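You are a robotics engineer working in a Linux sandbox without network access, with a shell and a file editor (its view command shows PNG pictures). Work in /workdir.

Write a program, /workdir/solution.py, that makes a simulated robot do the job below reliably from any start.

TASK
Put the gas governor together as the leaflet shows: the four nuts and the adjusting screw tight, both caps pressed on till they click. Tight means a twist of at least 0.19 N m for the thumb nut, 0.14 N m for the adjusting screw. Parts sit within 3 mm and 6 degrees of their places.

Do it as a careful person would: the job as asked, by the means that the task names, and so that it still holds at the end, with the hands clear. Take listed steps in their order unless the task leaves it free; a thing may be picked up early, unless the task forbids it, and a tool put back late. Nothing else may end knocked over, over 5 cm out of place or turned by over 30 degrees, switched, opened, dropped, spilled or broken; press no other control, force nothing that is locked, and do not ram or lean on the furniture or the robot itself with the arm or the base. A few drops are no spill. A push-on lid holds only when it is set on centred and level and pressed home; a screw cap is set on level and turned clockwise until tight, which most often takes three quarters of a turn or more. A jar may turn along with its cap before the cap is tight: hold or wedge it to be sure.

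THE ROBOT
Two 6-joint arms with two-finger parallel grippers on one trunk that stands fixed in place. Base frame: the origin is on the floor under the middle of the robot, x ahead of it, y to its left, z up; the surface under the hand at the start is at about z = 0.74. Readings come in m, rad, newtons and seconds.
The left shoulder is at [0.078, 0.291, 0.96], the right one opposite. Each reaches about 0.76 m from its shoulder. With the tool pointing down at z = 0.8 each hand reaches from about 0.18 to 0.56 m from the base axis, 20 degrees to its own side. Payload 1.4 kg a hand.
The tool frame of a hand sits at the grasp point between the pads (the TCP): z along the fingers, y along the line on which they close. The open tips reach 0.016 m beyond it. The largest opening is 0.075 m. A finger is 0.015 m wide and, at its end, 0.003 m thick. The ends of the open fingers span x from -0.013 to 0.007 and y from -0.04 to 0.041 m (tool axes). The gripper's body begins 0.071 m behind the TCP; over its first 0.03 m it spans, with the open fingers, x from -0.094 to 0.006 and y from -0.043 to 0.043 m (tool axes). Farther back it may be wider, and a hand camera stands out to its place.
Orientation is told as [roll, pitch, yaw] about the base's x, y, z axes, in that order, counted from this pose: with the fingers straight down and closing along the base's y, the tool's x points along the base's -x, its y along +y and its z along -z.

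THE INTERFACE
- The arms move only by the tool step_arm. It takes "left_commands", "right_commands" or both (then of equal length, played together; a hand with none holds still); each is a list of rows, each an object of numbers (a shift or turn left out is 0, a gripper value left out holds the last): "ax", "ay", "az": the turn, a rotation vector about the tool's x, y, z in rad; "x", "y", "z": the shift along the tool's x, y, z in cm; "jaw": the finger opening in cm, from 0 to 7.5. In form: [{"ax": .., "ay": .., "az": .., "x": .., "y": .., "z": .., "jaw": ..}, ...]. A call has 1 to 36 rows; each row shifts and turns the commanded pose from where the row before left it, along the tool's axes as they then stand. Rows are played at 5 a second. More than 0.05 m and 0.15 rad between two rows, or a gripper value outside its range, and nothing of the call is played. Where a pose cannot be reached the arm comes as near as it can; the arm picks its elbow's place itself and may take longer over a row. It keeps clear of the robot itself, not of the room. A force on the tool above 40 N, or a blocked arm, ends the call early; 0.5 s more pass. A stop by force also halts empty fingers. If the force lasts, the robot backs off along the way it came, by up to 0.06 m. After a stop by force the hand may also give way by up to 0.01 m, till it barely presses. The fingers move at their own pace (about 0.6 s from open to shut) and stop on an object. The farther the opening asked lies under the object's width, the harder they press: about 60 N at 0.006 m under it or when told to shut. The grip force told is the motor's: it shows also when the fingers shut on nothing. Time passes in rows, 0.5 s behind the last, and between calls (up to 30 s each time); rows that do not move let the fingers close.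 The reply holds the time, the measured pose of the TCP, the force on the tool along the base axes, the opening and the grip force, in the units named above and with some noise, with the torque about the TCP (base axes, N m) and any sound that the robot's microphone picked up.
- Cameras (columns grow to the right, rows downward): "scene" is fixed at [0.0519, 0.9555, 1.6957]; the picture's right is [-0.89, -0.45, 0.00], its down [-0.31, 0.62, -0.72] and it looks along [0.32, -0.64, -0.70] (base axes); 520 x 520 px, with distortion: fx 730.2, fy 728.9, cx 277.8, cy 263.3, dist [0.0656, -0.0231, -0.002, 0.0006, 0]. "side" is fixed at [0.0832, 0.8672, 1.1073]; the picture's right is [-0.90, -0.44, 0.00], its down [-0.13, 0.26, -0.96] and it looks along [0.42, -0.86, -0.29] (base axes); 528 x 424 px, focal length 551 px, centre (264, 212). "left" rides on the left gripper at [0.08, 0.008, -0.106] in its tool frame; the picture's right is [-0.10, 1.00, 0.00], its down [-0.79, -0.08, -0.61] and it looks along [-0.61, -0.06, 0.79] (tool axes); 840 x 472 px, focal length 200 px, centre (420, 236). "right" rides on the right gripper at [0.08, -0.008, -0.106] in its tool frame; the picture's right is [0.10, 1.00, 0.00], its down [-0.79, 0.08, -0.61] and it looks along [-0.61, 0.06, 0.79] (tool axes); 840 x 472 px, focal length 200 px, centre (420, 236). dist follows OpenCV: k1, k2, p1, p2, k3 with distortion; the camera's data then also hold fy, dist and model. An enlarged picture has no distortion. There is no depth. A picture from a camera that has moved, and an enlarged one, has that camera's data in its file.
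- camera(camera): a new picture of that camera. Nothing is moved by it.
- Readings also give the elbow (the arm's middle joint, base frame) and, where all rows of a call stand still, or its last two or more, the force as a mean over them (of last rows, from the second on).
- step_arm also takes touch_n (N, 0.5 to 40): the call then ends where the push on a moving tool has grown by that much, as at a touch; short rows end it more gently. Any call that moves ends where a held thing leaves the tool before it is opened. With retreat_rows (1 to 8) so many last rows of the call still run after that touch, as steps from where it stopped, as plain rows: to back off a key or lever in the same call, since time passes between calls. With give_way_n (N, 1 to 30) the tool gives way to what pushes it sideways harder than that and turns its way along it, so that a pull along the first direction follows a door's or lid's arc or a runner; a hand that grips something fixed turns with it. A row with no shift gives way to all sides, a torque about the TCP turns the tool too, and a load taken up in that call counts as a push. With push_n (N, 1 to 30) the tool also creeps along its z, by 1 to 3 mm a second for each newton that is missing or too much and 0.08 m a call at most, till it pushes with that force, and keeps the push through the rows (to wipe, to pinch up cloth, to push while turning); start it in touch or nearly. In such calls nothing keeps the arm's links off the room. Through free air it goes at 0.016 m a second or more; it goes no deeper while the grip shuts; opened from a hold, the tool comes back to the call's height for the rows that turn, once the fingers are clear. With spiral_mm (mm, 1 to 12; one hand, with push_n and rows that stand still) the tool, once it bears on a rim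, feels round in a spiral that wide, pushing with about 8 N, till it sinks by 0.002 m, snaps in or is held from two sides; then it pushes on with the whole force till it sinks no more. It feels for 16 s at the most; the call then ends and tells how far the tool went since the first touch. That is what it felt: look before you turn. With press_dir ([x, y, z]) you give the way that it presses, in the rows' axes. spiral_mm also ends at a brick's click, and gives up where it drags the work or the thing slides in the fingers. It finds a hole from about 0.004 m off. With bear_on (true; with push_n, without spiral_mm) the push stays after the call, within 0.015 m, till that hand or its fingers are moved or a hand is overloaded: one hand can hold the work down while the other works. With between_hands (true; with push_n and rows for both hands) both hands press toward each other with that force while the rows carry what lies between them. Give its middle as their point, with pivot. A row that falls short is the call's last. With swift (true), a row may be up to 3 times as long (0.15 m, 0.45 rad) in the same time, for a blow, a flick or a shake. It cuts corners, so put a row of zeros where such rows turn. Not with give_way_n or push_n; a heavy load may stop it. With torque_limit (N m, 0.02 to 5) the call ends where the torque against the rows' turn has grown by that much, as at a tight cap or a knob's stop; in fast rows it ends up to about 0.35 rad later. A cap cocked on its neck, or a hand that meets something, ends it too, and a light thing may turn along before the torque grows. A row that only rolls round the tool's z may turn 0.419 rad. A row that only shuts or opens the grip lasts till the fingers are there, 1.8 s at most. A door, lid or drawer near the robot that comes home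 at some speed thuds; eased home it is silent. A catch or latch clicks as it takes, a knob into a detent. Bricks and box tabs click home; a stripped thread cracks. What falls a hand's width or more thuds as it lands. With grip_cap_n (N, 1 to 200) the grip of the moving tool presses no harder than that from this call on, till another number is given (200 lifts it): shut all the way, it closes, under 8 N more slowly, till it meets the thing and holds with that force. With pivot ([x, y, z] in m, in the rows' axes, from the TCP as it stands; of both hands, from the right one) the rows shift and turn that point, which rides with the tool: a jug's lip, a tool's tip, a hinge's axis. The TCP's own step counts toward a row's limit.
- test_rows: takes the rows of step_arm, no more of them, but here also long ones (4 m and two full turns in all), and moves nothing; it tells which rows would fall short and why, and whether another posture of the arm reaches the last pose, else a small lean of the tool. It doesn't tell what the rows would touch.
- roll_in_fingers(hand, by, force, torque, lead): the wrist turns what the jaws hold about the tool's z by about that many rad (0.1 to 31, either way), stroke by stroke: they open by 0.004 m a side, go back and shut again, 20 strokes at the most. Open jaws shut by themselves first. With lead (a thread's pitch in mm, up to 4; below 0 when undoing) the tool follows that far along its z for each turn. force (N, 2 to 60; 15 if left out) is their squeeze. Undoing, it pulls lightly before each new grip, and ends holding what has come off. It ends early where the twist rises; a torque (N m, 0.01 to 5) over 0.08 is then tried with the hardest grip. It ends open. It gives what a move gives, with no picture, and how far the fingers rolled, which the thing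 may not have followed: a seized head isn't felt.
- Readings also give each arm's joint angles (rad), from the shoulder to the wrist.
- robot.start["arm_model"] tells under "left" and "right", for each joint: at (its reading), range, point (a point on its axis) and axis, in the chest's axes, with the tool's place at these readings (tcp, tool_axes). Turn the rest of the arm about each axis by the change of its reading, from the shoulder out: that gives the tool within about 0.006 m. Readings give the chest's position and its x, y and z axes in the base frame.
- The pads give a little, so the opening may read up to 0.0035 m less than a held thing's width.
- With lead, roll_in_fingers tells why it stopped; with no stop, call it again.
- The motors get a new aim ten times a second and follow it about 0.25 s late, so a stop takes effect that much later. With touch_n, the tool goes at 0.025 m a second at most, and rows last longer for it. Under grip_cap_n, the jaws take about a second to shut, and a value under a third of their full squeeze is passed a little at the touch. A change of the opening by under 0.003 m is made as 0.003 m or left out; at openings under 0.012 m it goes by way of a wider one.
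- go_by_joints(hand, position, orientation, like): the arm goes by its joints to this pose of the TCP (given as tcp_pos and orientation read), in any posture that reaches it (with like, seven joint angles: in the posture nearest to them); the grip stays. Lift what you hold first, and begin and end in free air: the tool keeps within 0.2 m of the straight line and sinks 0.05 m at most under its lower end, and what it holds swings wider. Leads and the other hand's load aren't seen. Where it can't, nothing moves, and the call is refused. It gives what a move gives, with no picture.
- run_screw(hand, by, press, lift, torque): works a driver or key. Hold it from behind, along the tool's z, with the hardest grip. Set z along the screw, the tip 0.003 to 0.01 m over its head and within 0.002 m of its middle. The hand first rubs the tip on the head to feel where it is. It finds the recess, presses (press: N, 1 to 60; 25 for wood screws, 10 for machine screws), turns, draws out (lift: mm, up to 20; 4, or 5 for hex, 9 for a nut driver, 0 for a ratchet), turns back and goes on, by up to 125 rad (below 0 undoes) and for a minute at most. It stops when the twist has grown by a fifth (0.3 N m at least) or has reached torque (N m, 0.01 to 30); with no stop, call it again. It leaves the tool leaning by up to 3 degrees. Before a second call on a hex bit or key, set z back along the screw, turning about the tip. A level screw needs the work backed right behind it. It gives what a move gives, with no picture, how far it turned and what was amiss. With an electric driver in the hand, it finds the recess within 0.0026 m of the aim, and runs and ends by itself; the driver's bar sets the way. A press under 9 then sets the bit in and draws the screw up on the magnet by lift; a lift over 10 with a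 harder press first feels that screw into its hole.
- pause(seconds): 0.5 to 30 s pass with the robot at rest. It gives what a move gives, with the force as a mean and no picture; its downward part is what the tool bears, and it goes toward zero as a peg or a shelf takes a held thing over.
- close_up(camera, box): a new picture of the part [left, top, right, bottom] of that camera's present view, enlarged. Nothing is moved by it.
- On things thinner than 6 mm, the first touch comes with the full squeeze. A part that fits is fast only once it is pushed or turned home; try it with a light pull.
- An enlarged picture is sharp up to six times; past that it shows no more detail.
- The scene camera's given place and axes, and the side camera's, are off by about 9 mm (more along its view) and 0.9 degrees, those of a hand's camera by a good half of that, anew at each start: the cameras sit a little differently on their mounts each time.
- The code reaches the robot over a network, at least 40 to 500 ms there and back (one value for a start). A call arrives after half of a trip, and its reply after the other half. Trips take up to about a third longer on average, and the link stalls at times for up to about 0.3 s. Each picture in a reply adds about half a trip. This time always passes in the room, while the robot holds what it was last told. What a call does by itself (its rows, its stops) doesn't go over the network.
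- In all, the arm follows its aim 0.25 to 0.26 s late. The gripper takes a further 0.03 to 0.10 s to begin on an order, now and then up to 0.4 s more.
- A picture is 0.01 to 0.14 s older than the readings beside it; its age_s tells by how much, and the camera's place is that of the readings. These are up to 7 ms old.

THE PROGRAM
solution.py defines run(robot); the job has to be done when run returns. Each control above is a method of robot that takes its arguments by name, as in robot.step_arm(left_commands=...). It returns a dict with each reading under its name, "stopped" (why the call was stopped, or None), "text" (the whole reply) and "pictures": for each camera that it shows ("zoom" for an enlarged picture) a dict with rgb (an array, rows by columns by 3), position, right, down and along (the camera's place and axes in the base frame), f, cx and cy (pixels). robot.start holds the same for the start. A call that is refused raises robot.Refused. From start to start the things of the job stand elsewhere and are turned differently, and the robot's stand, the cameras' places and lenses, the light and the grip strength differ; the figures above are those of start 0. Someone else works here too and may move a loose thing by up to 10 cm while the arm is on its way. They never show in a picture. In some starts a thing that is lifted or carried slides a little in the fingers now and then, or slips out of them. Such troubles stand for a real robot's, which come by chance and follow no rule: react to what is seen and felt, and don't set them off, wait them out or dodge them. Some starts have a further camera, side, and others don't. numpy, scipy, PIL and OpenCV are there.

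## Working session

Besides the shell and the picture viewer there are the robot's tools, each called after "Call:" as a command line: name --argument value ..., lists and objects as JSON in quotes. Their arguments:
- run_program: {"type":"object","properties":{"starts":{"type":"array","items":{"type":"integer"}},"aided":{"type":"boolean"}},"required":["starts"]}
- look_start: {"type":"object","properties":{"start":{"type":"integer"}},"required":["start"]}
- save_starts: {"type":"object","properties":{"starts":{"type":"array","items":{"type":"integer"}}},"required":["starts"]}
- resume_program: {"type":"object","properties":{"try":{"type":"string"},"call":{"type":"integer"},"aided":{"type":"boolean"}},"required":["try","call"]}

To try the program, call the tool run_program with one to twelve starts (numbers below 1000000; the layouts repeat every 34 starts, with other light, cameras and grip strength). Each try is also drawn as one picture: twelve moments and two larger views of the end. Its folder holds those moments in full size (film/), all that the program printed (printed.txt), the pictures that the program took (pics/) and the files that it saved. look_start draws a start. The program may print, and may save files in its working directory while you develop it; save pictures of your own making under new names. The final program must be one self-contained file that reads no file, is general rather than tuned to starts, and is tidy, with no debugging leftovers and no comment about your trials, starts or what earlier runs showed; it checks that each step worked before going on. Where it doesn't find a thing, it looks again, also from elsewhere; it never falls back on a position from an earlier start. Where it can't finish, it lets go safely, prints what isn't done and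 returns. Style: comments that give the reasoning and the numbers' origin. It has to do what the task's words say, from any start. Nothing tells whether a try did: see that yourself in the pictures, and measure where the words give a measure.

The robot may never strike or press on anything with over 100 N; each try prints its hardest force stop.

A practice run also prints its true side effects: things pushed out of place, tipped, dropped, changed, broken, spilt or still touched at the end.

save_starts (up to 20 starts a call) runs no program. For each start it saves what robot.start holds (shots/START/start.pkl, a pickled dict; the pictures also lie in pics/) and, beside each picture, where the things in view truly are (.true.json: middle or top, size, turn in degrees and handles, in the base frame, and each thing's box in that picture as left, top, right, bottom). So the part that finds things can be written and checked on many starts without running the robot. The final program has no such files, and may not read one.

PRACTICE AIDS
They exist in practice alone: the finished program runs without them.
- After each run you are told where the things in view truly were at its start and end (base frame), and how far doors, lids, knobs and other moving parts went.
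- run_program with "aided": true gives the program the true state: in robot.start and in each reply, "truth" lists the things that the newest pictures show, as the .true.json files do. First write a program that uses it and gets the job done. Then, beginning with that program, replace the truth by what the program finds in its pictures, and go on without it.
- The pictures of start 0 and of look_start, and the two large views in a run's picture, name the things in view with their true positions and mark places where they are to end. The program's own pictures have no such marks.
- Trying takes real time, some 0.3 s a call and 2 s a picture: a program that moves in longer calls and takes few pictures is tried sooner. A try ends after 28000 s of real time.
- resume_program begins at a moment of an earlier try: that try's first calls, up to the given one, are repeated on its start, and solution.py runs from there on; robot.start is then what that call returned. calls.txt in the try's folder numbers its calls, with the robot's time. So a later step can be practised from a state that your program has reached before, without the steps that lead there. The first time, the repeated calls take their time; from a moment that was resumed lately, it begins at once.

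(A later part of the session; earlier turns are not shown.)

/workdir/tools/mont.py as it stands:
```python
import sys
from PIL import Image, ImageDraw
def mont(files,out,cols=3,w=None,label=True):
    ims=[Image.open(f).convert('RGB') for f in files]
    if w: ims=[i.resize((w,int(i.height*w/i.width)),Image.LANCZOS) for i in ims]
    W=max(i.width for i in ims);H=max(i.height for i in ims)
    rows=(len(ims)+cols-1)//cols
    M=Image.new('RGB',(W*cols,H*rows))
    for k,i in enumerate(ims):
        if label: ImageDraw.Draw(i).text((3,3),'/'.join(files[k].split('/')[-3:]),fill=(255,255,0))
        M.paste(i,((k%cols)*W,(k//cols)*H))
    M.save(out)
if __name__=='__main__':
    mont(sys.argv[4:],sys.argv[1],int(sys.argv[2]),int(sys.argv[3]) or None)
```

View /workdir/view/a.jpg

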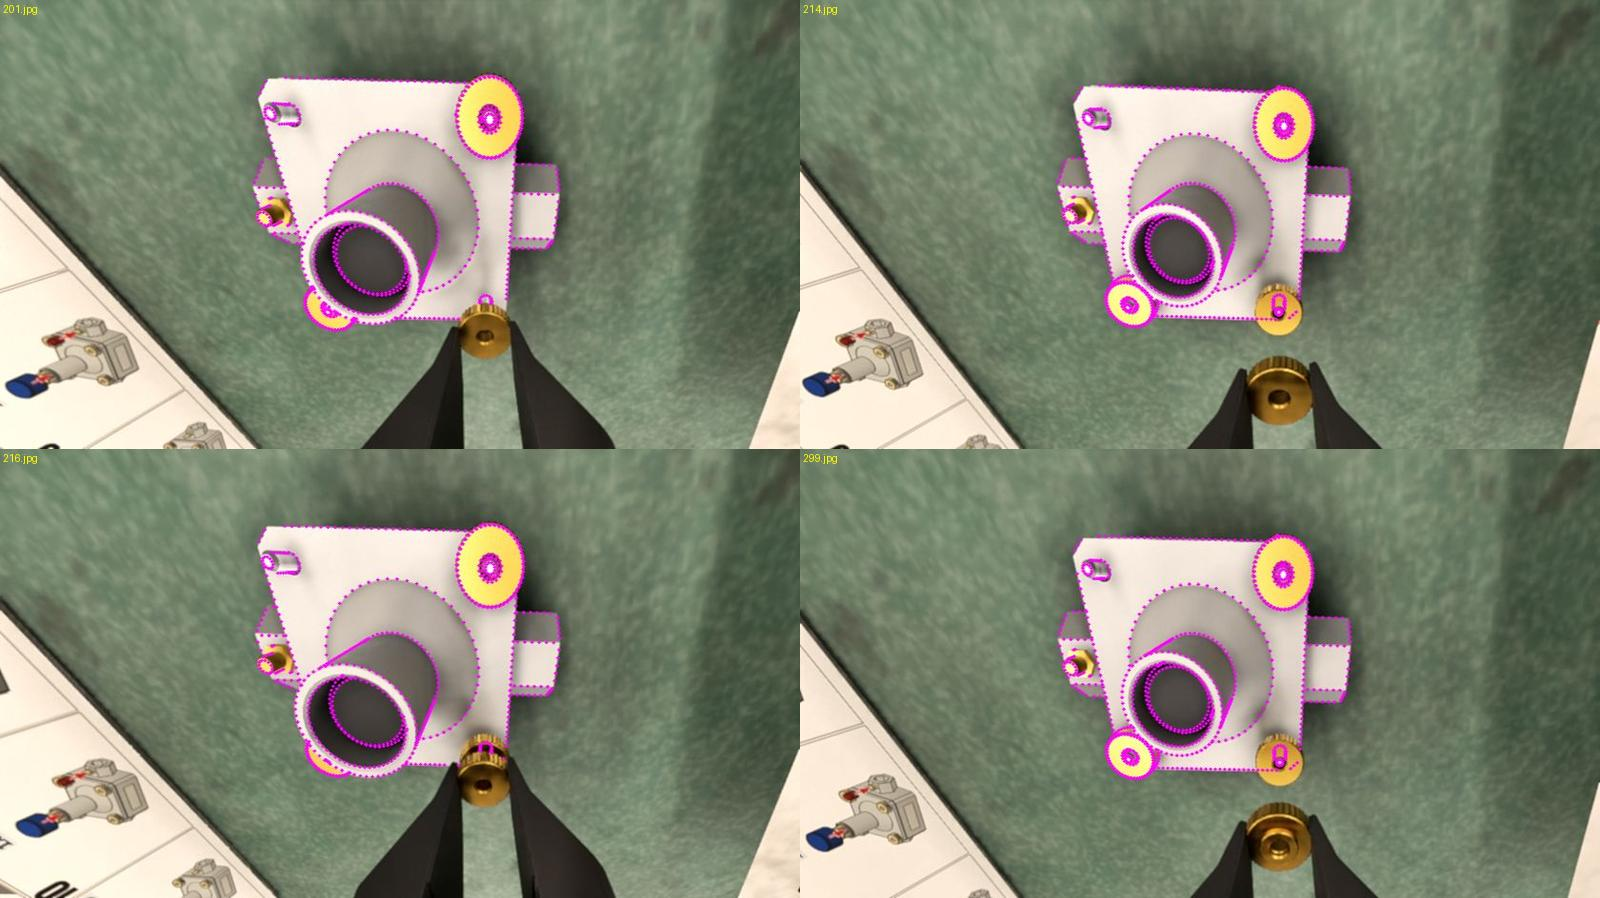

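```bash
cd /workdir; grep -v '  sink' runs/063_start30/log.txt | awk '/#228 examine/{f=1} f' | grep -v '^ends' | grep -v 'observe body' | cut -c1-130 | sed -n 1,90p; cd runs/063_start30/dbg; python3 ../../../tools/mont.py /workdir/view/a.jpg 3 600 213.jpg 215.jpg 296.jpg 298.jpg 300.jpg 304.jpg
```

```text
#228 examine thumb nut 0.04/138 [218.22 359.28 752.67  90.06   0.04   0.04]
surveyed 2519.4 [('adjusting screw', [466.0, -71.0]), ('test point cap', [293.0, 110.0]), ('body', [396.0, 221.0]), ('dust cap', [
#229 inspect thumb nut 0.72/121 [ 0.73 -0.10  2.44  0.68  0.61 -0.01]
t2533 l lower p [319.36 -34.39 763.74] F [0.70 0.30 0.80] w22.8 g30 stopped in row 4 (left hand): the force on the tool changed 
t2535 l lower p [319.65 -34.09 763.81] F [ 0.90 -2.10  1.70] w22.8 g30 stopped in row 4 (left hand): the force on the tool changed
#230 observe thumb nut 0.63/156 [ 0.63 -0.53  3.86 -0.00]
STEP thumb nut 2538.1
#231 observe thumb nut 0.63/156 [-0.99 -0.45 -0.30  0.00]
#232 observe thumb nut 0.66/155 [ 0.47  0.32 -0.11 -0.00]
t2550 l lower p [320.56 -34.23 762.61] F [-1.60  2.10  1.20] w35.7 g0 
t2555 l shut p [320.57 -35.91 764.58] F [-0.50 -0.50  0.90] w22.8 g31 
#233 inspect thumb nut 0.68/123 [-1.78 -0.33 -1.99  0.32 -0.56  0.00]
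#234 inspect thumb nut 0.77/123 [ 0.19  0.02 -0.47  0.06 -0.27 -0.00]
#236 inspect thumb nut 0.73/123 [ 0.14 -0.09 -0.13  0.27  0.25  0.00]
#240 inspect thumb nut 0.78/122 [-0.05  0.10 -0.01 -0.30 -0.19 -0.00]
#242 inspect thumb nut 0.75/121 [ 0.43  0.15 -0.55 -0.44  0.42 -0.00]
#245 inspect thumb nut 0.77/121 [-0.19 -0.00  0.22 -0.03 -0.15  0.00]
#247 inspect thumb nut 0.75/121 [ 0.17  0.04 -0.20 -0.11  0.23 -0.00]
TROUBLE the thumb nut does not go in 2835.4
#250 examine dust cap 0.14/157 [737.60 -41.30 741.73   0.06   0.11   0.14]
surveyed 2888.7 [('adjusting screw', [466.0, -71.0]), ('test point cap', [293.0, 110.0]), ('body', [396.0, 222.0]), ('dust cap', [
#251 examine test point cap 0.16/85 [445.92 271.42 739.87   0.18   0.08   0.16]
#252 examine dust cap 0.11/158 [742.47 -34.76 738.35   0.03   0.11   0.13]
surveyed 2954.1 [('adjusting screw', [466.0, -71.0]), ('test point cap', [293.0, 110.0]), ('body', [396.0, 222.0]), ('dust cap', [
#253 examine thumb nut 0.05/102 [218.43 361.56 752.36  90.01   0.03   0.05]
surveyed 3009.8 [('adjusting screw', [466.0, -71.0]), ('test point cap', [293.0, 110.0]), ('body', [396.0, 222.0]), ('dust cap', [
#254 inspect thumb nut 0.65/120 [ 0.11 -0.03  2.69  0.26 -1.17  0.01]
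t3024 l lower p [320.58 -36.14 766.59] F [-0.40  0.90 -0.30] w22.5 g29 stopped in row 5 (left hand): the force on the tool changed
t3025 l lower p [320.68 -36.24 766.99] F [ 0.20  1.80 -0.30] w22.5 g30 stopped in row 2 (left hand): the force on the tool changed
#255 observe thumb nut 0.63/156 [ 0.38 -0.97  4.07 -0.00]
STEP thumb nut 3028.4
#256 observe thumb nut 0.64/155 [ 0.66  0.21  0.59 -0.00]
#257 observe thumb nut 0.65/156 [ 0.16 -0.13 -0.65 -0.00]
t3040 l lower p [321.68 -37.00 763.67] F [ 0.30  0.00 -0.50] w35.7 g0 
t3046 l shut p [321.69 -36.41 764.70] F [ 1.90 -2.90  0.50] w22.8 g31 
#258 inspect thumb nut 0.68/123 [-1.29  0.21 -1.24 -0.47 -0.34 -0.00]
#259 inspect thumb nut 0.77/123 [ 0.09  0.06 -0.34 -0.05 -0.34  0.00]
#261 inspect thumb nut 0.74/123 [ 0.09 -0.04 -0.10  0.12  0.15  0.00]
#263 inspect thumb nut 0.77/121 [ 0.13  0.17 -0.25 -0.47 -0.05 -0.01]
#265 inspect thumb nut 0.76/121 [ 0.44  0.03 -0.52 -0.01  0.51 -0.01]
#267 inspect thumb nut 0.76/121 [-0.27 -0.03  0.32  0.10 -0.28  0.00]
#269 inspect thumb nut 0.74/121 [ 0.19  0.02 -0.26 -0.04  0.18 -0.00]
TROUBLE the thumb nut does not go in 3323.0
  >> t3351 heard: thud
  STOP t3351 stopped in row 9 (left hand): the held thing left the tool; the commanded pose is now the measured one
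TROUBLE the thumb nut is not in the fingers 3352.1
#272 examine dust cap 0.13/158 [737.74 -41.58 742.59   0.02   0.12   0.13]
#273 examine thumb nut 0.61/144 [252.94 448.70 752.90  89.60   0.27   0.61]
surveyed 3411.5 [('adjusting screw', [466.0, -71.0]), ('test point cap', [293.0, 110.0]), ('body', [396.0, 221.0]), ('dust cap', [
#274 examine dust cap 0.13/158 [737.44 -39.11 741.62   0.03   0.11   0.13]
surveyed 3465.2 [('adjusting screw', [466.0, -71.0]), ('test point cap', [293.0, 110.0]), ('body', [396.0, 221.0]), ('dust cap', [
#275 examine thumb nut 0.04/138 [218.12 381.15 752.64  89.97   0.03   0.04]
#276 examine adjusting screw 0.06/177 [166.08 336.64 740.75   0.02   0.05   0.06]
surveyed 3526.2 [('adjusting screw', [466.0, -71.0]), ('test point cap', [293.0, 110.0]), ('body', [396.0, 221.0]), ('dust cap', [
STEP thumb nut 3526.2
shift thumb nut [252.94 448.70] [293.23 480.64] 90 90 left -22
#277 observe thumb nut 0.50/140 [ 0.02 -3.07  0.01 -0.12]
#278 observe thumb nut 0.47/142 [ 0.02  0.38 -0.34 -0.25]
t3544 l lower p [248.40 440.67 763.51] F [-1.20 -1.30  0.80] w30.9 g0 
t3547 l shut p [249.40 441.17 761.93] F [-0.40 -1.00  0.10] w23.1 g30 
#279 inspect thumb nut 0.50/112 [-0.49 -0.03  0.43 -0.12  1.00  0.30]
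#280 inspect thumb nut 0.51/112 [-0.05 -0.02  0.05 -0.03 -0.02  0.07]
t3560 l lower p [289.97 474.23 761.92] F [-0.90 -0.40  0.90] w23.1 g31 stopped in row 9 (left hand): the force on the tool changed
t3561 l lower p [289.09 474.24 762.02] F [1.20 1.30 1.00] w23.1 g30 stopped in row 2 (left hand): the force on the tool changed 
#281 observe thumb nut 0.51/142 [ 0.80 -0.88  0.81  0.23]
shift thumb nut [293.01 479.04] [291.16 475.89] 90 13 left 46
#282 observe thumb nut 0.60/154 [2.90 3.18 0.98 0.54]
#283 observe thumb nut 0.58/154 [-0.18  0.18  0.01  0.41]
t3581 l lower p [287.92 467.11 760.82] F [-0.60 -1.10  1.10] w36.0 g0 
t3583 l shut p [287.94 467.59 762.30] F [-0.60  0.30 -0.30] w22.8 g31 
#284 inspect thumb nut 0.63/125 [ 0.68 -0.52 -0.05  0.74 -0.54  0.71]
#285 inspect thumb nut 0.63/124 [-0.13  0.08  0.22 -0.15  0.52 -0.13]
t3600 l lower p [295.42 479.32 758.99] F [-1.40  0.00 -0.50] w22.8 g31 stopped in row 9 (left hand): the force on the tool changed
t3601 l lower p [294.52 478.63 759.29] F [-0.50 -0.10  0.00] w22.8 g30 stopped in row 2 (left hand): the force on the tool changed
#286 observe thumb nut 0.51/135 [-1.66 -0.47 -1.01 -0.00]
#287 observe thumb nut 0.61/156 [ 2.74  0.49 -1.53  0.00]
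#288 observe thumb nut 0.56/155 [-0.84  1.20 -0.09 -0.00]
t3617 l lower p [291.66 476.78 756.76] F [-0.20 -0.10  1.30] w35.7 g0 
t3622 l shut p [289.94 477.80 757.61] F [-0.30 -0.10  0.10] w22.8 g30 
#289 inspect thumb nut 0.63/122 [-0.12  1.61 -0.09 -0.54  0.08 -0.00]
#290 inspect thumb nut 0.66/121 [ 0.12  0.07 -0.48 -0.08 -0.42  0.00]
#292 inspect thumb nut 0.63/121 [ 0.20 -0.01 -0.25  0.08  0.25 -0.00]
#294 inspect thumb nut 0.66/121 [-0.02  0.10 -0.08 -0.33 -0.29 -0.00]
#296 inspect thumb nut 0.64/121 [ 0.05 -0.04  0.01  0.10  0.19 -0.00]
#298 inspect thumb nut 0.66/121 [-0.09  0.05 -0.02 -0.17 -0.34  0.00]
#300 inspect thumb nut 0.64/121 [ 0.16  0.00 -0.18  0.01  0.22 -0.00]
TROUBLE the thumb nut does not go in 3895.5
FAILED Trouble('the thumb nut does not go in') 3895.5 real 3996
Traceback (most recent call last):
  File "solution.py", line 2146, in run
```

View /workdir/view/a.jpg

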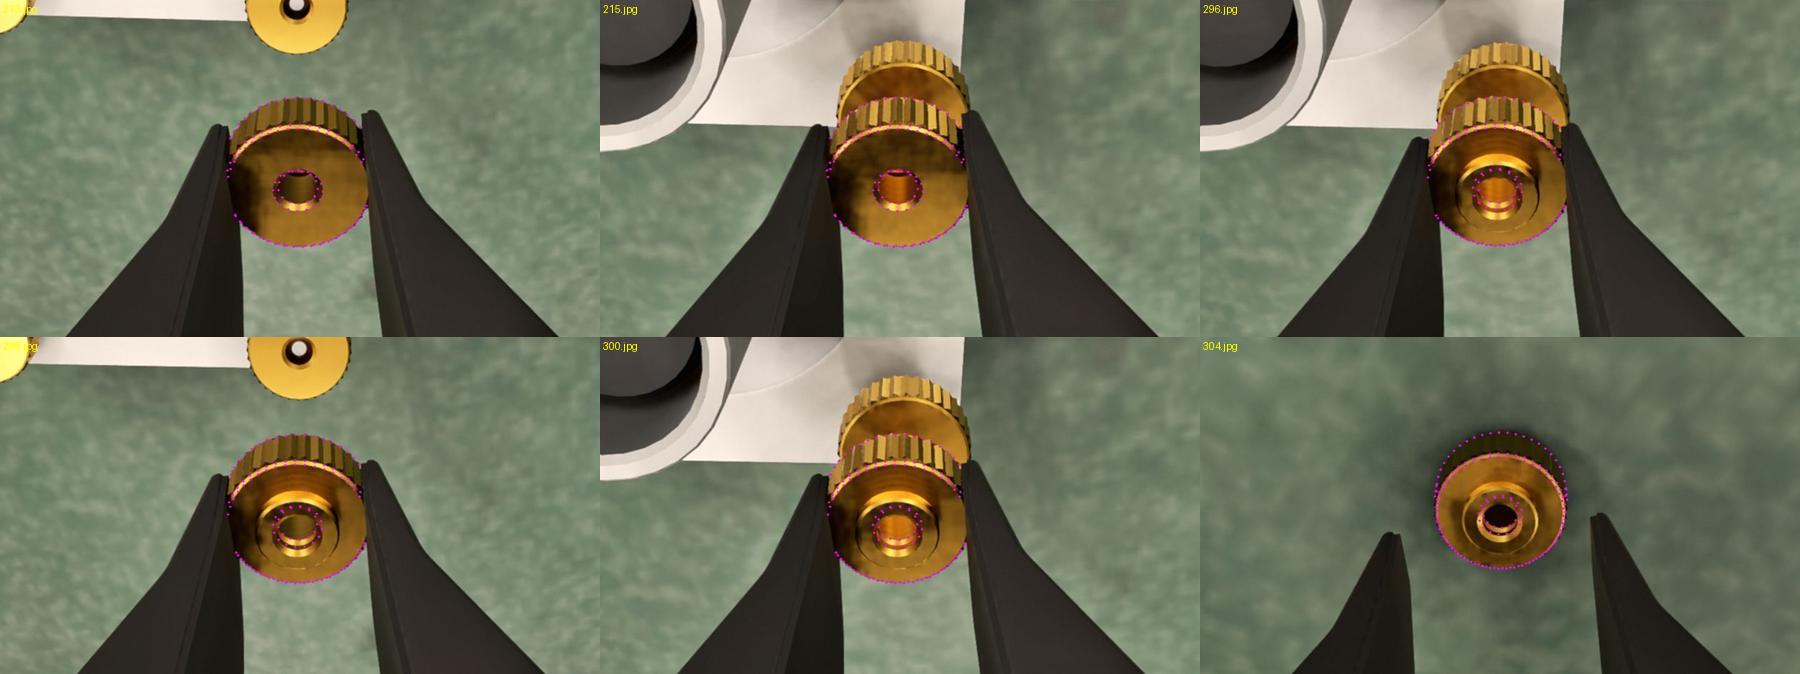

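```bash
cd /workdir; cd runs/063_start30/dbg; python3 ../../../tools/mont.py /workdir/view/a.jpg 3 600 273.jpg 277.jpg 279.jpg 282.jpg 284.jpg 286.jpg; cd /workdir; cat src/20_shapes.py
```

```text
# ---------------------------------------------------------------- shapes
# All sizes were measured in enlarged pictures of the parts. A part's frame has its origin in the
# middle of its foot and z up its axis, the way it stands on the bench and sits in the governor.

SKIN = 0.2  # solids are shrunk by this much, so that an edge is not hidden by its own faces


class Shape:
    """Edges that show in pictures, and the solid that hides what lies behind it."""

    def __init__(self, radius, height, symmetry=0.0):
        self.radius, self.height, self.symmetry = radius, height, symmetry  # symmetry 0: round
        self.edges, self.walls, self.solids = [], [], []
        self.beneath = []  # further edges, which show only from below
        self.posts = []  # upright cylinders (x, y, radius, top) that together wrap it

    @property
    def size(self):
        """Radius of the ball round its middle that holds it."""
        return math.hypot(self.radius, self.height / 2)

    @property
    def yaw_doubt(self):
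        return 0.1 if self.symmetry else 1e-4

    def yaws(self, turn, step=0.05, lean=0.0):
        """The turns about the vertical that are worth trying, up to `turn` either way."""
        return np.arange(-turn, turn + step / 2, step) if self.symmetry or math.sin(lean) > 0.7 else [0.0]

    def doubts(self, pose, shift, lean):
        """Sigmas along its own axes when it is at rest: its height is known better than its place, and
        it turns only about the vertical."""
        up = abs(pose.R[2])
        return np.r_[shift * (1 - 0.6 * up), lean + 0.15 * up[:2], self.yaw_doubt]

    def leaning(self, lean):
        """Its pose with its axis leaning toward +x, its middle over the origin and its lowest point at z = 0."""
        lowest = min(0, *(z * math.cos(lean) - r * math.sin(lean) for _, _, r, z in self.posts))
        return Pose([-self.height / 2 * math.sin(lean), 0, -lowest], rotation([0, lean, 0]))

    def line(self, a, b, spacing=3.0):
        a, b = np.array(a, float), np.array(b, float)
        n = max(2, round(np.linalg.norm(b - a) / spacing))
        along = 0.06 + 0.88 * (np.arange(n) + 0.5) / n
        self.edges.append(np.c_[a + along[:, None] * (b - a), np.tile(unit(b - a), (n, 1))])
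        return self

    def polygon(self, corners, z, spacing=3.0):
        for a, b in zip(corners, np.roll(corners, -1, 0)):
            self.line([*a, z], [*b, z], spacing)
        return self

    def ring(self, r, z, at=(0, 0)):
        n = int(np.clip(4 * r, 12, 56))
        a = (np.arange(n) + 0.5) * 2 * np.pi / n
        c, s = np.cos(a), np.sin(a)
        self.edges.append(np.c_[at[0] + r * c, at[1] + r * s, np.full(n, z), -s, c, 0 * a])
        return self

    def turned(self, profile, bore=0.0, at=(0, 0), no_edge=()):
        """A round solid from its (radius, height) corners, bottom to top, with a bore through it."""
        radii, heights = np.array(profile, float).T
        for i, (r, z) in enumerate(profile):
            self.posts.append((*at, r, z))
            if i not in no_edge:
                self.ring(r, z, at)
            if i and r == radii[i - 1] and z - heights[i - 1] > 3:
                self.walls.append((*at, r, heights[i - 1], z))
        if bore and 'bore' not in no_edge:
            self.ring(bore, heights[-1], at)
        steps = heights + 1e-4 * np.arange(len(heights))

        def solid(x, y, z):
            r = np.hypot(x - at[0], y - at[1])
            return (r < np.interp(z + SKIN, steps, radii, 0, 0) - SKIN) & (r > (bore + SKIN if bore else -1))
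        self.solids.append(solid)
        return self

    def underside(self, *rings):
        """Rings (radius, height) that tell when a part is upside down."""
        self.beneath = [Shape(r, z).ring(r, z).edges[0] for r, z in rings]
        return self

    def plate(self, half, thickness, hole=0.0, hollow=lambda r, z: False):
        """A square with 6 mm cut off its corners, and holes for the studs."""
        cut = half - 6
        corners = [(half, cut), (cut, half), (-cut, half), (-half, cut),
                   (-half, -cut), (-cut, -half), (cut, -half), (half, -cut)]
        self.polygon(corners, thickness)
        self.posts += [(x * k, y * k, half - 39 * k + 1, thickness) for x, y in STUDS for k in (0.5, 1)]
        self.posts.append((0, 0, half, thickness))
        if thickness > 3:
            self.polygon(corners, 0, 8.0)
        if thickness > 20:
            for corner in corners:
                self.line([*corner, 0], [*corner, thickness], 6.0)
        for stud in STUDS if hole else []:
            self.ring(hole, thickness, stud)
        self.solids.append(lambda x, y, z: (np.maximum(abs(x), abs(y)) < half - SKIN)
                           & (abs(x) + abs(y) < half + cut - SKIN) & (z > 0) & (z < thickness - SKIN)
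                           & np.logical_not(hollow(np.hypot(x, y), z)))
        return self

    def plus(self, other, offset):
        """This shape with another one fixed to it."""
        dx, dy, dz = offset
        both = Shape(self.radius, max(self.height, dz + other.height), self.symmetry)
        both.edges = self.edges + [e + [dx, dy, dz, 0, 0, 0] for e in other.edges]
        both.walls = self.walls + [(x + dx, y + dy, r, a + dz, b + dz) for x, y, r, a, b in other.walls]
        both.posts = self.posts + [(x + dx, y + dy, r, top + dz) for x, y, r, top in other.posts]
        both.solids = self.solids + [lambda x, y, z: other.contains(np.stack([x - dx, y - dy, z - dz], -1))]
        return both

    def squashed(self, along, factor):
        """This shape, made narrower in one direction."""
        narrow = np.eye(3) + (factor - 1) * np.outer(along, along)
        thin = Shape(self.radius, self.height, self.symmetry)
        thin.edges = [np.c_[e[:, :3] @ narrow, unit(e[:, 3:] @ narrow)] for e in self.edges]
        thin.solids = [lambda x, y, z: self.contains(np.stack([x, y, z], -1) @ np.linalg.inv(narrow))]
        return thin

    def contains(self, points):
        near = ((np.hypot(points[..., 0], points[..., 1]) < self.radius + 1)
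                & (points[..., 2] > -1) & (points[..., 2] < self.height + 1))
        inside = np.zeros(near.shape, bool)
        x, y, z = points[near].T
        inside[near] = np.any([solid(x, y, z) for solid in self.solids], 0)
        return inside

    def blocks(self):
        """Points whose convex hull wraps it."""
        return [np.vstack(self.edges)[:, :3]]

    def outline(self, eye):
        """Points and directions of all edges, with the cylinders' flanks as seen from `eye`."""
        flanks = Shape(0, 0)
        for x, y, r, z0, z1 in self.walls:
            dx, dy = eye[0] - x, eye[1] - y
            half = math.acos(min(1.0, r / (math.hypot(dx, dy) + 1e-9)))
            for a in math.atan2(dy, dx) + np.array([half, -half]):
                foot = x + r * math.cos(a), y + r * math.sin(a)
                flanks.line([*foot, z0], [*foot, z1], 2.2)
        rows = np.vstack(self.edges + flanks.edges + (self.beneath if eye[2] < 0 else []))
        return rows[:, :3], rows[:, 3:]


STUDS = [(39.0, 39.0), (-39.0, 39.0), (-39.0, -39.0), (39.0, -39.0)]
STUD_TOP = 70.0
NIPPLE = (64.0, 0.0)  # the test point, on the port along the body's +x
NIPPLE_TOP = 54.0


def body_shape():
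    body = Shape(78, STUD_TOP, 2 * math.pi)
    body.plate(50, 46, hollow=lambda r, z: ((r < 33) & (z > 38 - SKIN)) | ((r < 19 + SKIN) & (z > 12)))
    recess = [(33 * math.cos(a), 33 * math.sin(a)) for a in np.arange(16) * math.pi / 8]
    body.polygon(recess, 46, 4.0).polygon(recess, 38, 4.0).ring(18.9, 38)
    for stud in STUDS:
        body.turned([(3, 46), (3, 68), (1.7, STUD_TOP)], at=stud, no_edge=(0, 1))
    hexagon = [(21 * math.cos(a), 20 + 21 * math.sin(a)) for a in np.arange(6) * math.pi / 3]
    for side in (1, -1):
        body.posts.append((56 * side, 0, 27, 38))
        for a, b in zip(hexagon, np.roll(hexagon, 1, 0)):
            body.line([50 * side, *a], [73.9 * side, *a], 4.0).line([73.9 * side, *a], [73.9 * side, *b], 4.0)
    body.solids.append(lambda x, y, z: (abs(x) > 49) & (abs(x) < 73.9 - SKIN) & (abs(z - 20) < 18.2 - SKIN)
                       & (0.866 * abs(y) + 0.5 * abs(z - 20) < 18.2 - SKIN))
    return body.turned([(6.5, 38), (6.5, 42), (3.9, 42), (3.9, 52.5), (2.9, NIPPLE_TOP)], at=NIPPLE,
                       no_edge=(0, 1, 2, 3))


SHAPES = {
    'body': body_shape(),
    'filter ring': Shape(18.4, 33).turned([(18.4, 1.4), (18.4, 31.5), (18.05, 33)], bore=15.35,
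                                          no_edge=(1, 'bore')).ring(14.05, 32.1),
    'valve spindle': Shape(13.5, 44).turned([(11.6, 0), (13.45, 1.9), (13.45, 5.8), (6.2, 5.8), (6.2, 33.8),
                                             (3.95, 33.8), (3.95, 41.4), (2.5, 44)]),
    'diaphragm': Shape(66, 19.5, math.pi / 2).plate(49.5, 2, hole=3.6).turned(
        [(13.4, 2), (13.4, 14), (7.9, 14), (7.9, 17.8), (6.45, 19.5)]),
    'spring': Shape(12, 38).turned([(11.55, 1.7), (11.55, 36.3)], bore=8.5),
    'spring button': Shape(13, 15).turned([(8, 0), (8, 5), (13, 5), (13, 13), (11.5, 15)],
                                          no_edge=(0, 1)).underside((6.8, 0)),
    'cover': Shape(67, 71, math.pi / 2).plate(50, 6, hole=3.3, hollow=lambda r, z: r < 15).turned(
        [(34.8, 6), (17.85, 20.7), (17.85, 70.5)], bore=14.3),
    'thumb nut': Shape(12.6, 13).turned(
        [(6.5, 0), (6.5, 3), (11.6, 3), (12.6, 4.3), (12.6, 11.5), (12.1, 12.25), (11.75, 13)], bore=4.1,
        no_edge=(1, 2, 4)).ring(3.28, 12).underside((3.28, 1), (4.1, 0), (7.1, 0.6), (11.9, 3)),
    'adjusting screw': Shape(14.4, 25).turned([(13, 0), (14.4, 1.4), (14.4, 10.9), (12.6, 10.9), (12.6, 23),
                                               (12.15, 23.9), (11, 25)], no_edge=(3, 4)),
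    'dust cap': Shape(21.6, 27).turned([(21.55, 0), (21.55, 25.4), (20, 27)]).underside((19.9, 0)),
    'test point cap': Shape(7.5, 18).turned([(7.5, 0.3), (7.5, 16), (6, 18)]).underside((5.1, 0)),
}


class Gripper:
    """The hand in the tool frame: two triangular plates, straight on the camera's side, and their slide."""

    TIP = 16.0
    THICKNESS = [0, 27, 61, 70], [2.7, 7.6, 20.6, 23]  # of a finger, by the height over its tip
    BACK = [0, 21, 46, 58, 66], [6.5, 22.4, 46.4, 64, 94]  # how far it reaches along -x there
    size, height = 86.0, -100.0  # a ball of this radius, half that far up, holds all that the camera sees of it

    def __init__(self, opening):
        self.half = opening / 2

    def outline(self):
        drawn = Shape(45, 0)
        for side in (1, -1):
            outer = [(6, 2.64, 15), (5.74, 7.61, -11.5), (7.1, 20.6, -45)]
            inner = [(5, 0.19, 16), (-6.45, 0.17, 16), (-22.4, 0.18, -5), (-46.4, 2.15, -30)]
            apex = [(5.5, 1.0, 15.6), (5.5, 2.0, 15.6)]
            for chain, spacing in ((outer, 2.0), (inner, 2.5), (apex, 0.25)):
                points = [(x, side * (self.half + y), z) for x, y, z in chain]
                    drawn.line(a, b, spacing)
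        return drawn

    def contains(self, points, margin=0.6):
        x, out, up = points[..., 0], abs(points[..., 1]) - self.half, self.TIP - points[..., 2]
        finger = ((up > -margin) & (out > 0.4 - margin) & (out < np.interp(up, *self.THICKNESS) + margin)
                  & (x < 6.3 + margin) & (x > -np.interp(up, *self.BACK) - margin))
        return finger | (up > 69 - margin) & (out < max(23, 45 - self.half) + margin) & (x < 8 + margin)

    def hull(self):
        """Points on the fingers, the slide, the wrist and the camera with its rod."""
        points = []
        for up in (0, 5, 10, 16, 23, 31, 40, 49, 58, 66):
            back, thickness = np.interp(up, *self.BACK), np.interp(up, *self.THICKNESS)
            points += [(x, side * (self.half + out), self.TIP - up) for side in (1, -1) for out in (0, thickness)
                       for x in np.linspace(-back, 6, int(back / 12) + 3)]
        points += [(x, y, -68) for x in np.linspace(-94, 8, 8) for y in np.linspace(-48, 48, 7)]
        points += [(-44 + 50 * math.cos(a), 50 * math.sin(a), z) for a in np.arange(8) * math.pi / 4
                   for z in (-110, -170)]
        points += [(x, y, -112 + z) for x, z in ((20, 10), (45, 10), (65, 0), (76, 16), (87, 23), (98, 12), (109, 0))
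                   for y in (-26, -9, 9, 26)]
        return np.array(points, float)

    def blocks(self):
        """The convex pieces that hide the view from the hand's camera: each finger, and all behind them."""
        points = self.hull()
        fingers = points[points[:, 2] > -60]
        slide = [(x, y, z) for x, z in ((8, -52), (-100, -48), (-100, -150), (8, -130)) for y in (-62, 62)]
        return fingers[fingers[:, 1] > 0], fingers[fingers[:, 1] < 0], np.array(slide, float)
```

View /workdir/view/a.jpg

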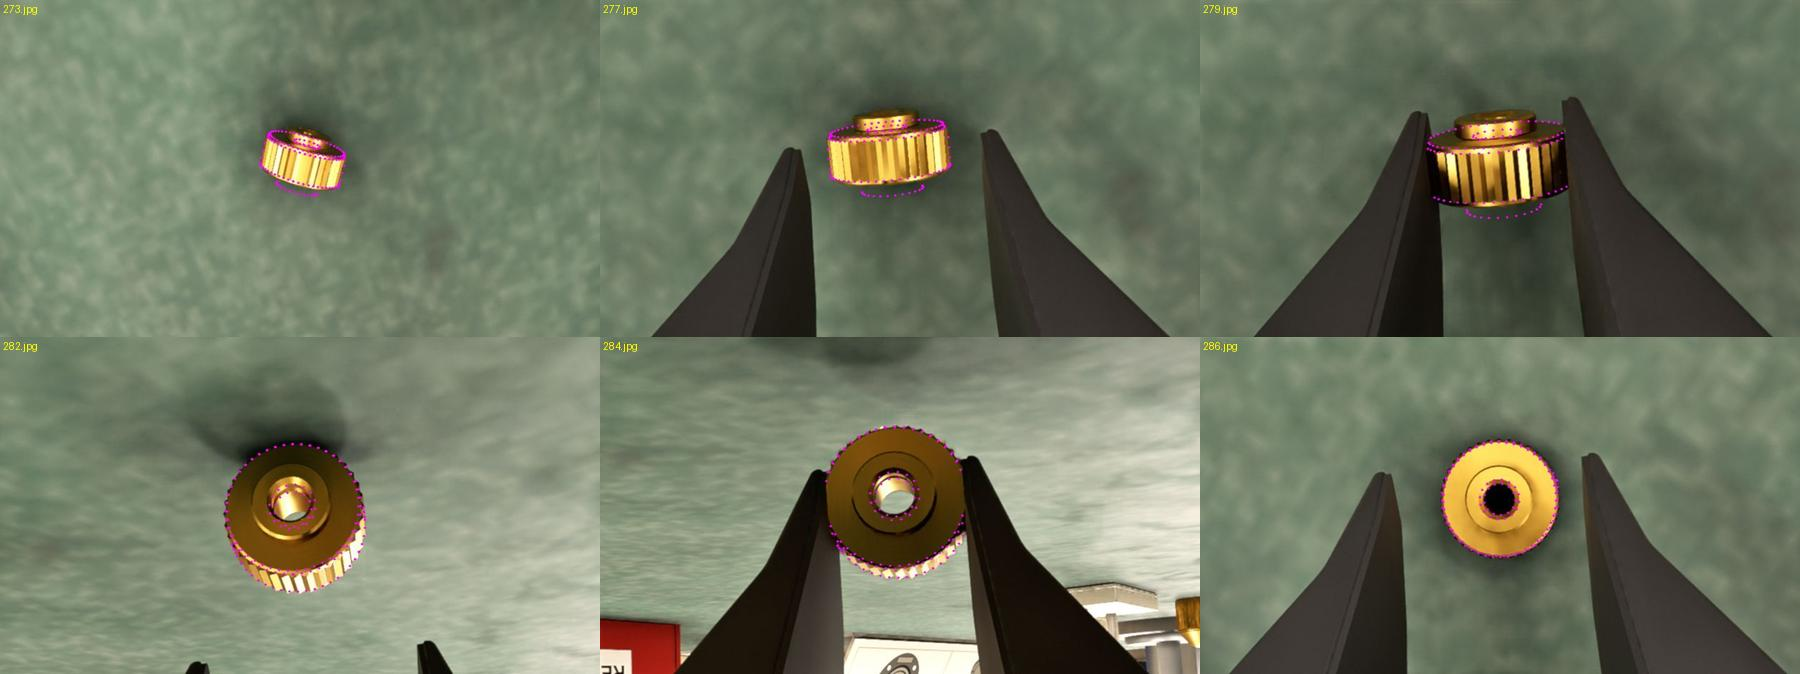

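```bash
cd /workdir; cat src/30_fitting.py; cat dev/dbg.py dev/main.py
```

```text
# ---------------------------------------------------------------- fitting shapes to pictures

def camera_of(picture):
    return Pose(1000 * np.array(picture['position']), orthonormal([picture[k] for k in ('right', 'down', 'along')]).T)


class View:
    """A picture, with the camera's frame (x right, y down, z ahead) as well as it is known."""

    def __init__(self, picture, camera, blockers=()):
        self.rgb, self.camera, self.blockers = picture['rgb'], camera, list(blockers)
        self.f = picture['f']
        self.centre = np.array([picture['cx'], picture['cy']]) - 0.5
        self.size = np.array(self.rgb.shape[1::-1])
        self._smooth = None

    @property
    def smooth(self):
        """Lightly smoothed, with dark tones lifted, so that black parts show against black fingers."""
        if self._smooth is None:
            blurred = cv2.GaussianBlur(self.rgb.astype(np.float32), (0, 0), 0.9)
            self._smooth = 255 * ((blurred + 8) / 263) ** np.float32(0.7)
        return self._smooth

    @property
    def tones(self):
        """Per pixel, as logarithms that exposure leaves alone: green excess, red over blue, and brightness."""
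        r, g, b = np.log(cv2.GaussianBlur(self.rgb.astype(np.float32), (0, 0), 0.7) + 6).transpose(2, 0, 1)
        return np.dstack([g - (r + b) / 2, (r - b) / 2, (r + g + b) / 3])

    def project(self, points):
        seen = self.camera.inv() @ points
        return seen[..., :2] / np.maximum(seen[..., 2:], 1.0) * self.f + self.centre

    def covered(self, *clouds):
        """The pixels that the convex hulls of these sets of points cover."""
        mask = np.zeros(self.rgb.shape[:2], np.uint8)
        for points in clouds:
            cv2.fillConvexPoly(mask, cv2.convexHull(np.round(self.project(points)).astype(np.int32)), 1)
        return mask > 0

    def blot(self, solid, pose):
        """Paints over a solid with the colours round it, so that its edges cannot pass for another's."""
        mask = ndimage.binary_dilation(self.covered(pose @ solid.blocks()[0]), iterations=4)
        self.rgb = self.rgb[tuple(ndimage.distance_transform_edt(mask, return_distances=False, return_indices=True))]

    def within(self, pixels, border=3):
        return np.all((pixels > border) & (pixels < self.size - 1 - border), -1)

    def scale(self, point):
        """Pixels per mm at a point."""
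        return self.f / max((self.camera.inv() @ point)[2], 1.0)

    def unhidden(self, points, solids):
        """Walks along each line of sight where it passes a solid, to see if that is in the way."""
        rays = self.camera.t - points
        length = np.linalg.norm(rays, axis=1)[:, None]
        rays = rays / length
        clear = np.ones(len(points), bool)
        for solid, pose in solids:
            centre = pose @ [0, 0, solid.height / 2]
            size = solid.size
            passing = ((centre - points) * rays).sum(1)[:, None]
            near = clear & (np.linalg.norm(points + passing * rays - centre, axis=1) < size)
            steps = np.c_[np.tile(np.arange(0.7, 8, 0.6), (near.sum(), 1)),
                          np.clip(passing[near] + np.arange(-size, size, 1.6), 0.7, length[near])]
            path = points[near, None] + rays[near, None] * steps[..., None]
            clear[near] = ~solid.contains(pose.inv() @ path).any(1)
        return clear

    def visible_edges(self, shape, pose, others=()):
        points, directions = shape.outline(pose.inv() @ self.camera.t)
        solids = ([(shape, pose)] if shape.solids else []) + list(others) + self.blockers
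        keep = self.unhidden(pose @ points, solids)
        return points[keep], directions[keep]

    def edge_pixels(self, pose, points, directions):
        """The pixels of edge points, and the edges' normals there."""
        pixels = self.project(pose @ points)
        along = unit(self.project(pose @ (points + 0.05 * directions)) - pixels)
        return pixels, along[:, ::-1] * [1, -1]

    def crossings(self, pixels, normals, reach):
        """Where the colour steps along each normal (px), and how surely each step is an edge (0 to 1)."""
        s = np.arange(-reach - 1, reach + 1.01, 0.5)
        line = pixels[:, None] + normals[:, None] * s[:, None]
        profile = 0
        for aside in (-2, -1, 0, 1, 2):
            spots = (line + aside * (normals[:, ::-1] * [1, -1])[:, None]).astype(np.float32)
            profile = profile + cv2.remap(self.smooth, spots[..., 0], spots[..., 1], cv2.INTER_CUBIC,
                                          borderMode=cv2.BORDER_REPLICATE) / 5
        slope = np.linalg.norm(profile[:, 2:] - profile[:, :-2], axis=2)
        before, here, after = slope[:, :-2], slope[:, 1:-1], slope[:, 2:]
        offsets = s[2:-2] + 0.25 * np.clip((before - after) / np.minimum(before - 2 * here + after, -1e-6), -1, 1)
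        # The mat's grain gives slopes of up to 4 grey levels a pixel, real edges 8 and more.
        return offsets, np.where((here >= before) & (here >= after), here ** 2 / (here ** 2 + 6.0 ** 2), 0)


class Fit:
    def __init__(self, pose, support, shown):
        self.pose = pose
        self.support = support  # how much of the outline that should show was found, 0 to 1
        self.shown = shown  # number of edge points that should show


def edge_field(view, centre, half, shrink):
    """Edge directions round a pixel as doubled-angle vectors, so that a dot product compares them."""
    n = int(half / shrink)
    to_picture = np.array([[shrink, 0, centre[0] - n * shrink], [0, shrink, centre[1] - n * shrink]], float)
    source = view.smooth if shrink < 1.3 else cv2.GaussianBlur(view.smooth, (0, 0), 0.45 * shrink)
    patch = cv2.warpAffine(source, to_picture, (2 * n + 1, 2 * n + 1), borderMode=cv2.BORDER_REPLICATE,
                           flags=cv2.INTER_LINEAR | cv2.WARP_INVERSE_MAP)
    gx, gy = cv2.Sobel(patch, -1, 1, 0) / 8, cv2.Sobel(patch, -1, 0, 1) / 8
    energy = (gx * gx + gy * gy).sum(2) + (7.0 + 1.5 * shrink) ** 2
    field = np.dstack([(gx * gx - gy * gy).sum(2) / energy, (2 * gx * gy).sum(2) / energy])
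    return cv2.GaussianBlur(field.astype(np.float32), (0, 0), 0.7), n


def search(view, shape, pose, reach, others=(), yaws=(0.0,), ranges=(1.0,), keep=1):
    """Slides the outline over the picture, by up to `reach` mm, turned by `yaws` and moved along the
    line of sight by the factors `ranges`. Returns the best few poses."""
    middle = pose @ [0, 0, shape.height / 2]
    scale, centre = view.scale(middle), view.project(middle)
    shrink = max(1.0, scale * max(shape.radius, reach / 2, 18) / 45)
    slide = int(reach * scale / shrink) + 1
    field, n = edge_field(view, centre, 1.9 * shape.size * scale / min(ranges) + (slide + 2) * shrink, shrink)
    planes = np.ascontiguousarray(field.transpose(2, 0, 1))
    windows = np.lib.stride_tricks.sliding_window_view(planes, (2 * slide + 1,) * 2, (1, 2))
    found = []
    for yaw in yaws:
        turned = Pose(middle, about_z(yaw)) @ pose.moved(-middle)
        points, directions = view.visible_edges(shape, turned, others)
        stride = len(points) // 160 + 1
        for factor in ranges if len(points) > 10 else ():
            trial = turned.moved((middle - view.camera.t) * (factor - 1))
            pixels, normals = view.edge_pixels(trial, points[::stride], directions[::stride])
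            cells = np.clip(np.round((pixels - centre) / shrink).astype(int) + n - slide, 0, 2 * (n - slide))
            score = np.zeros((2 * slide + 1,) * 2, np.float32)
            for (u, v), (a, b) in zip(cells, normals):
                score += windows[0, v, u] * np.float32(a * a - b * b) + windows[1, v, u] * np.float32(2 * a * b)
            v, u = np.unravel_index(score.argmax(), score.shape)
            shift = view.camera.R @ np.array([u - slide, v - slide, 0]) * shrink * factor / scale
            found.append((score[v, u] / len(cells), trial.moved(shift)))
    return [pose for _, pose in sorted(found, key=lambda item: -item[0])[:keep]]


def refine(view, shape, pose, sigmas, others=(), prior=None, reach=2.0):
    """Pulls the outline onto the picture's edges within `reach` mm. `sigmas` tell how far the pose may
    be from `prior`: shifts and turns along its own axes, about the shape's middle."""
    middle = Pose([0, 0, shape.height / 2])
    prior = (prior or pose) @ middle
    stiffness = np.diag(1 / np.square(sigmas))
    scale = view.scale(pose @ middle.t)
    fine = max(0.6, 0.12 * scale)  # px: the meshes' facets stray about 0.1 mm from true circles
    start = max(reach * scale, 3.0)
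    for span, widths in ((start, [start / 2, start / 3, start / 5]), (4 * fine, [2 * fine, 1.4 * fine, fine, fine])):
        points, directions = view.visible_edges(shape, pose, others)
        pixels, normals = view.edge_pixels(pose, points, directions)
        keep = view.within(pixels)
        if keep.sum() < 12:
            return Fit(pose, 0.0, 0)
        points, pixels, normals = points[keep], pixels[keep], normals[keep]
        offsets, sureness = view.crossings(pixels, normals, span)
        rows = np.arange(len(points))
        for width in np.maximum(widths, fine):
            def across(p):
                return ((view.project(p @ points) - pixels) * normals).sum(1)

            def nudged(d):
                return pose @ middle @ Pose(d[:3], rotation(d[3:])) @ middle.inv()
            now = across(pose)
            misses = offsets - now[:, None]
            pull = sureness * np.exp(-0.5 * (misses / width) ** 2)
            best = pull.argmax(1)
            miss, pull = misses[rows, best], pull[rows, best]
            # Neighbouring points err alike, hence a doubt of 1.5 widths for each of them.
            weight = pull / (1.5 * width) ** 2
            slopes = np.array([(across(nudged(d)) - now) / 1e-4 for d in 1e-4 * np.eye(6)]).T
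            astray = (pose @ middle).inv() @ prior
            information = slopes.T @ (slopes * weight[:, None]) + stiffness
            step = np.linalg.solve(information, slopes.T @ (weight * miss)
                                   + stiffness @ np.r_[astray.t, rotvec(astray.R)])
            pose = nudged(step)
    return Fit(pose, float(pull.mean()), len(points))


def locate(view, shape, pose, reach, sigmas, others=(), yaws=(0.0,), ranges=(1.0,), keep=2, level=False):
    """The best fit of a shape that is expected near `pose`, and at about that height if `level`."""
    fits = [Fit(pose, 0.0, 0)]
    for start in search(view, shape, pose, reach, others, yaws, ranges, keep):
        sight = start.t - view.camera.t
        prior = start.moved(sight * (pose.t[2] - start.t[2]) / sight[2]) if level else start
        fits.append(refine(view, shape, start, sigmas, others, prior, max(1.2, shape.radius / 25)))
    return max(fits, key=lambda fit: fit.support)
import pickle as _pk, time as _time, os as _os, traceback as _tb
from PIL import Image as _Im
np.set_printoptions(precision=2,suppress=True,linewidth=170,floatmode='fixed')
NAMES={'governor body':'body','governor cover':'cover'}
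def overlay(view,items):
    im=view.rgb.copy()
    for shape,pose,*others in items:
        pts,_=view.visible_edges(shape,pose,others[0] if others else ())
        for u,w in view.project(pose@pts):
            if abs(u)<3000 and abs(w)<3000: cv2.circle(im,(int(round(u*8)),int(round(w*8))),9,(255,0,255),-1,cv2.LINE_AA,3)
    return im
_N=[0];_LOG=[None];_T={};_H=[None]
def say(*a):
    if _LOG[0] is None: _LOG[0]=open('log.txt','w',buffering=1)
    print(*a,file=_LOG[0])
def log(tag,name,fit,delta,view=None,items=()):
    _N[0]+=1
    say('#%d'%_N[0],tag,name,'%.2f/%d'%(fit.support,fit.shown),delta)
    if view is not None:
        _os.makedirs('dbg',exist_ok=True)
        _Im.fromarray(overlay(view,items)).save('dbg/%03d.jpg'%_N[0],quality=80)
def rd(a,tag=''):
    r=a.link.reply
    say('t%.0f'%r['time_s'],a.name[0],tag,'p',a.pose.t,'F',a.reading('wrist_force'),'w%.1f g%.0f'%(a.opening,a.reading('grasp_force')),(r['stopped'] or '')[:60])
_call=Link.call
def _logged(self,control,**a):
    r=_call(self,control,**a)
    for l in r['text'].split('\n'):
        if not l.startswith(('time_s','left','right','chest','stopped')) and l.strip() and 'mean' not in l: say('  >> t%.0f'%r['time_s'],l[:200])
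    if r['stopped'] and 'changed by as much' not in r['stopped']: say('  STOP t%.0f'%r['time_s'],r['stopped'][:200])
    return r
Link.call=_logged
def truth_now(H):
    if 'truth' not in H.link.robot.start: return []
    T=H.link.robot.camera(camera=(H.active or H.arms[0]).name)['truth']
    return [dict(t,name=NAMES.get(t['name'],t['name'])) for t in T]
def check(H,step):
    T=truth_now(H);b=[t for t in T if t['name']=='body'] or [t for t in T if t['name']=='cover']
    if not b: return
    b=b[0];P=standing(np.array(b['centre'][:2])*1000,math.radians(b['yaw']))
    c=[(P.inv()@[*np.array(t['centre'][:2])*1000,1000*t['foot_top_z'][0]],t) for t in T if t['name']==step.name]
    if not c: return say('TRUE',step.name,'hidden')
    p,t=min(c,key=lambda c:np.linalg.norm(c[0][:2]-step.at))
    say('TRUE',step.name,np.round(p-[*step.at,0]),'seat',step.seat,'tilt',t['tilt'],'rel %.0f'%math.degrees(wrap(math.radians(t['yaw']-b['yaw']))),'body',P.t[:2],b['yaw'])
def check_survey(H):
    say('surveyed',H.link.reply['time_s'],[(t.name,t.pose and np.round(t.pose.t[:2]).tolist()) for t in H.bench.things])
def dump(H):
    link=H.link;_os.makedirs('state',exist_ok=True)
    st=dict(arms=[(a.mount.t,a.mount.R,a.error,a.lens) for a in H.arms],things=[(t.name,t.pose and (t.pose.t,t.pose.R)) for t in H.bench.things],
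        maps=(H.bench.on_mat.astype('f2'),H.bench.unblocked.astype('f2')),active=H.active and H.active.name,steps=[(s.placed,s.turned) for s in H.steps],t=link.reply['time_s'])
    _pk.dump(st,open('state/%04d.pkl'%link.reply['time_s'],'wb'))
def restore(robot):
    import zlib,base64
    D=_pk.loads(zlib.decompress(base64.b64decode(STATES[min(STATES,key=lambda t:abs(t-robot.start['time_s']))])))
    H=Assembler.__new__(Assembler);H.link=Link(robot);H.bench=Bench();H.reserved=[];H.arms=[]
    for name,(t,R,e,lens) in zip(('left','right'),D['arms']):
        a=Arm.__new__(Arm);a.link,a.name,a.side=H.link,name,1 if name=='left' else -1
        a.base=np.array([60.,300.*a.side]);a.mount=Pose(t,R);a.error=np.array(e);a.lens=lens;a.grasp=None;H.arms.append(a)
    H.active={'left':H.arms[0],'right':H.arms[1],None:None}[D['active']]
    H.bench.things=[Thing(n,p and Pose(*p)) for n,p in D['things']];b=H.bench.body=[t for t in H.bench.things if t.name=='body'][0]
    H.bench.on_mat,H.bench.unblocked=[cv2.resize(m.astype('f4')*2,None,fx=3,fy=3)[1:,1:][:430,:760] for m in D['maps']]
    S=leaflet();k=len(S)-len(D['steps']);H.steps=S[k:]
    for s in S[:k]: b.shape=b.shape.plus(SHAPES[s.name],(*s.at,s.seat))
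    H.built=b.shape
    for s,(p,t) in zip(H.steps,D['steps']): s.placed,s.turned=p,t
    H.note(H.steps[0],H.steps[0].placed)
    H.calibrate=lambda:None;H.link.call('pause',seconds=.5)
    return H
def run(robot):
    t0=_time.time();H=Assembler(robot)
    try: H.assemble();say('DONE',H.link.reply['time_s'],'real',round(_time.time()-t0))
    except Exception as e:
        say('FAILED',repr(e),H.link.reply['time_s'],'real',round(_time.time()-t0));say(_tb.format_exc()[-900:])
    H.leave()
```

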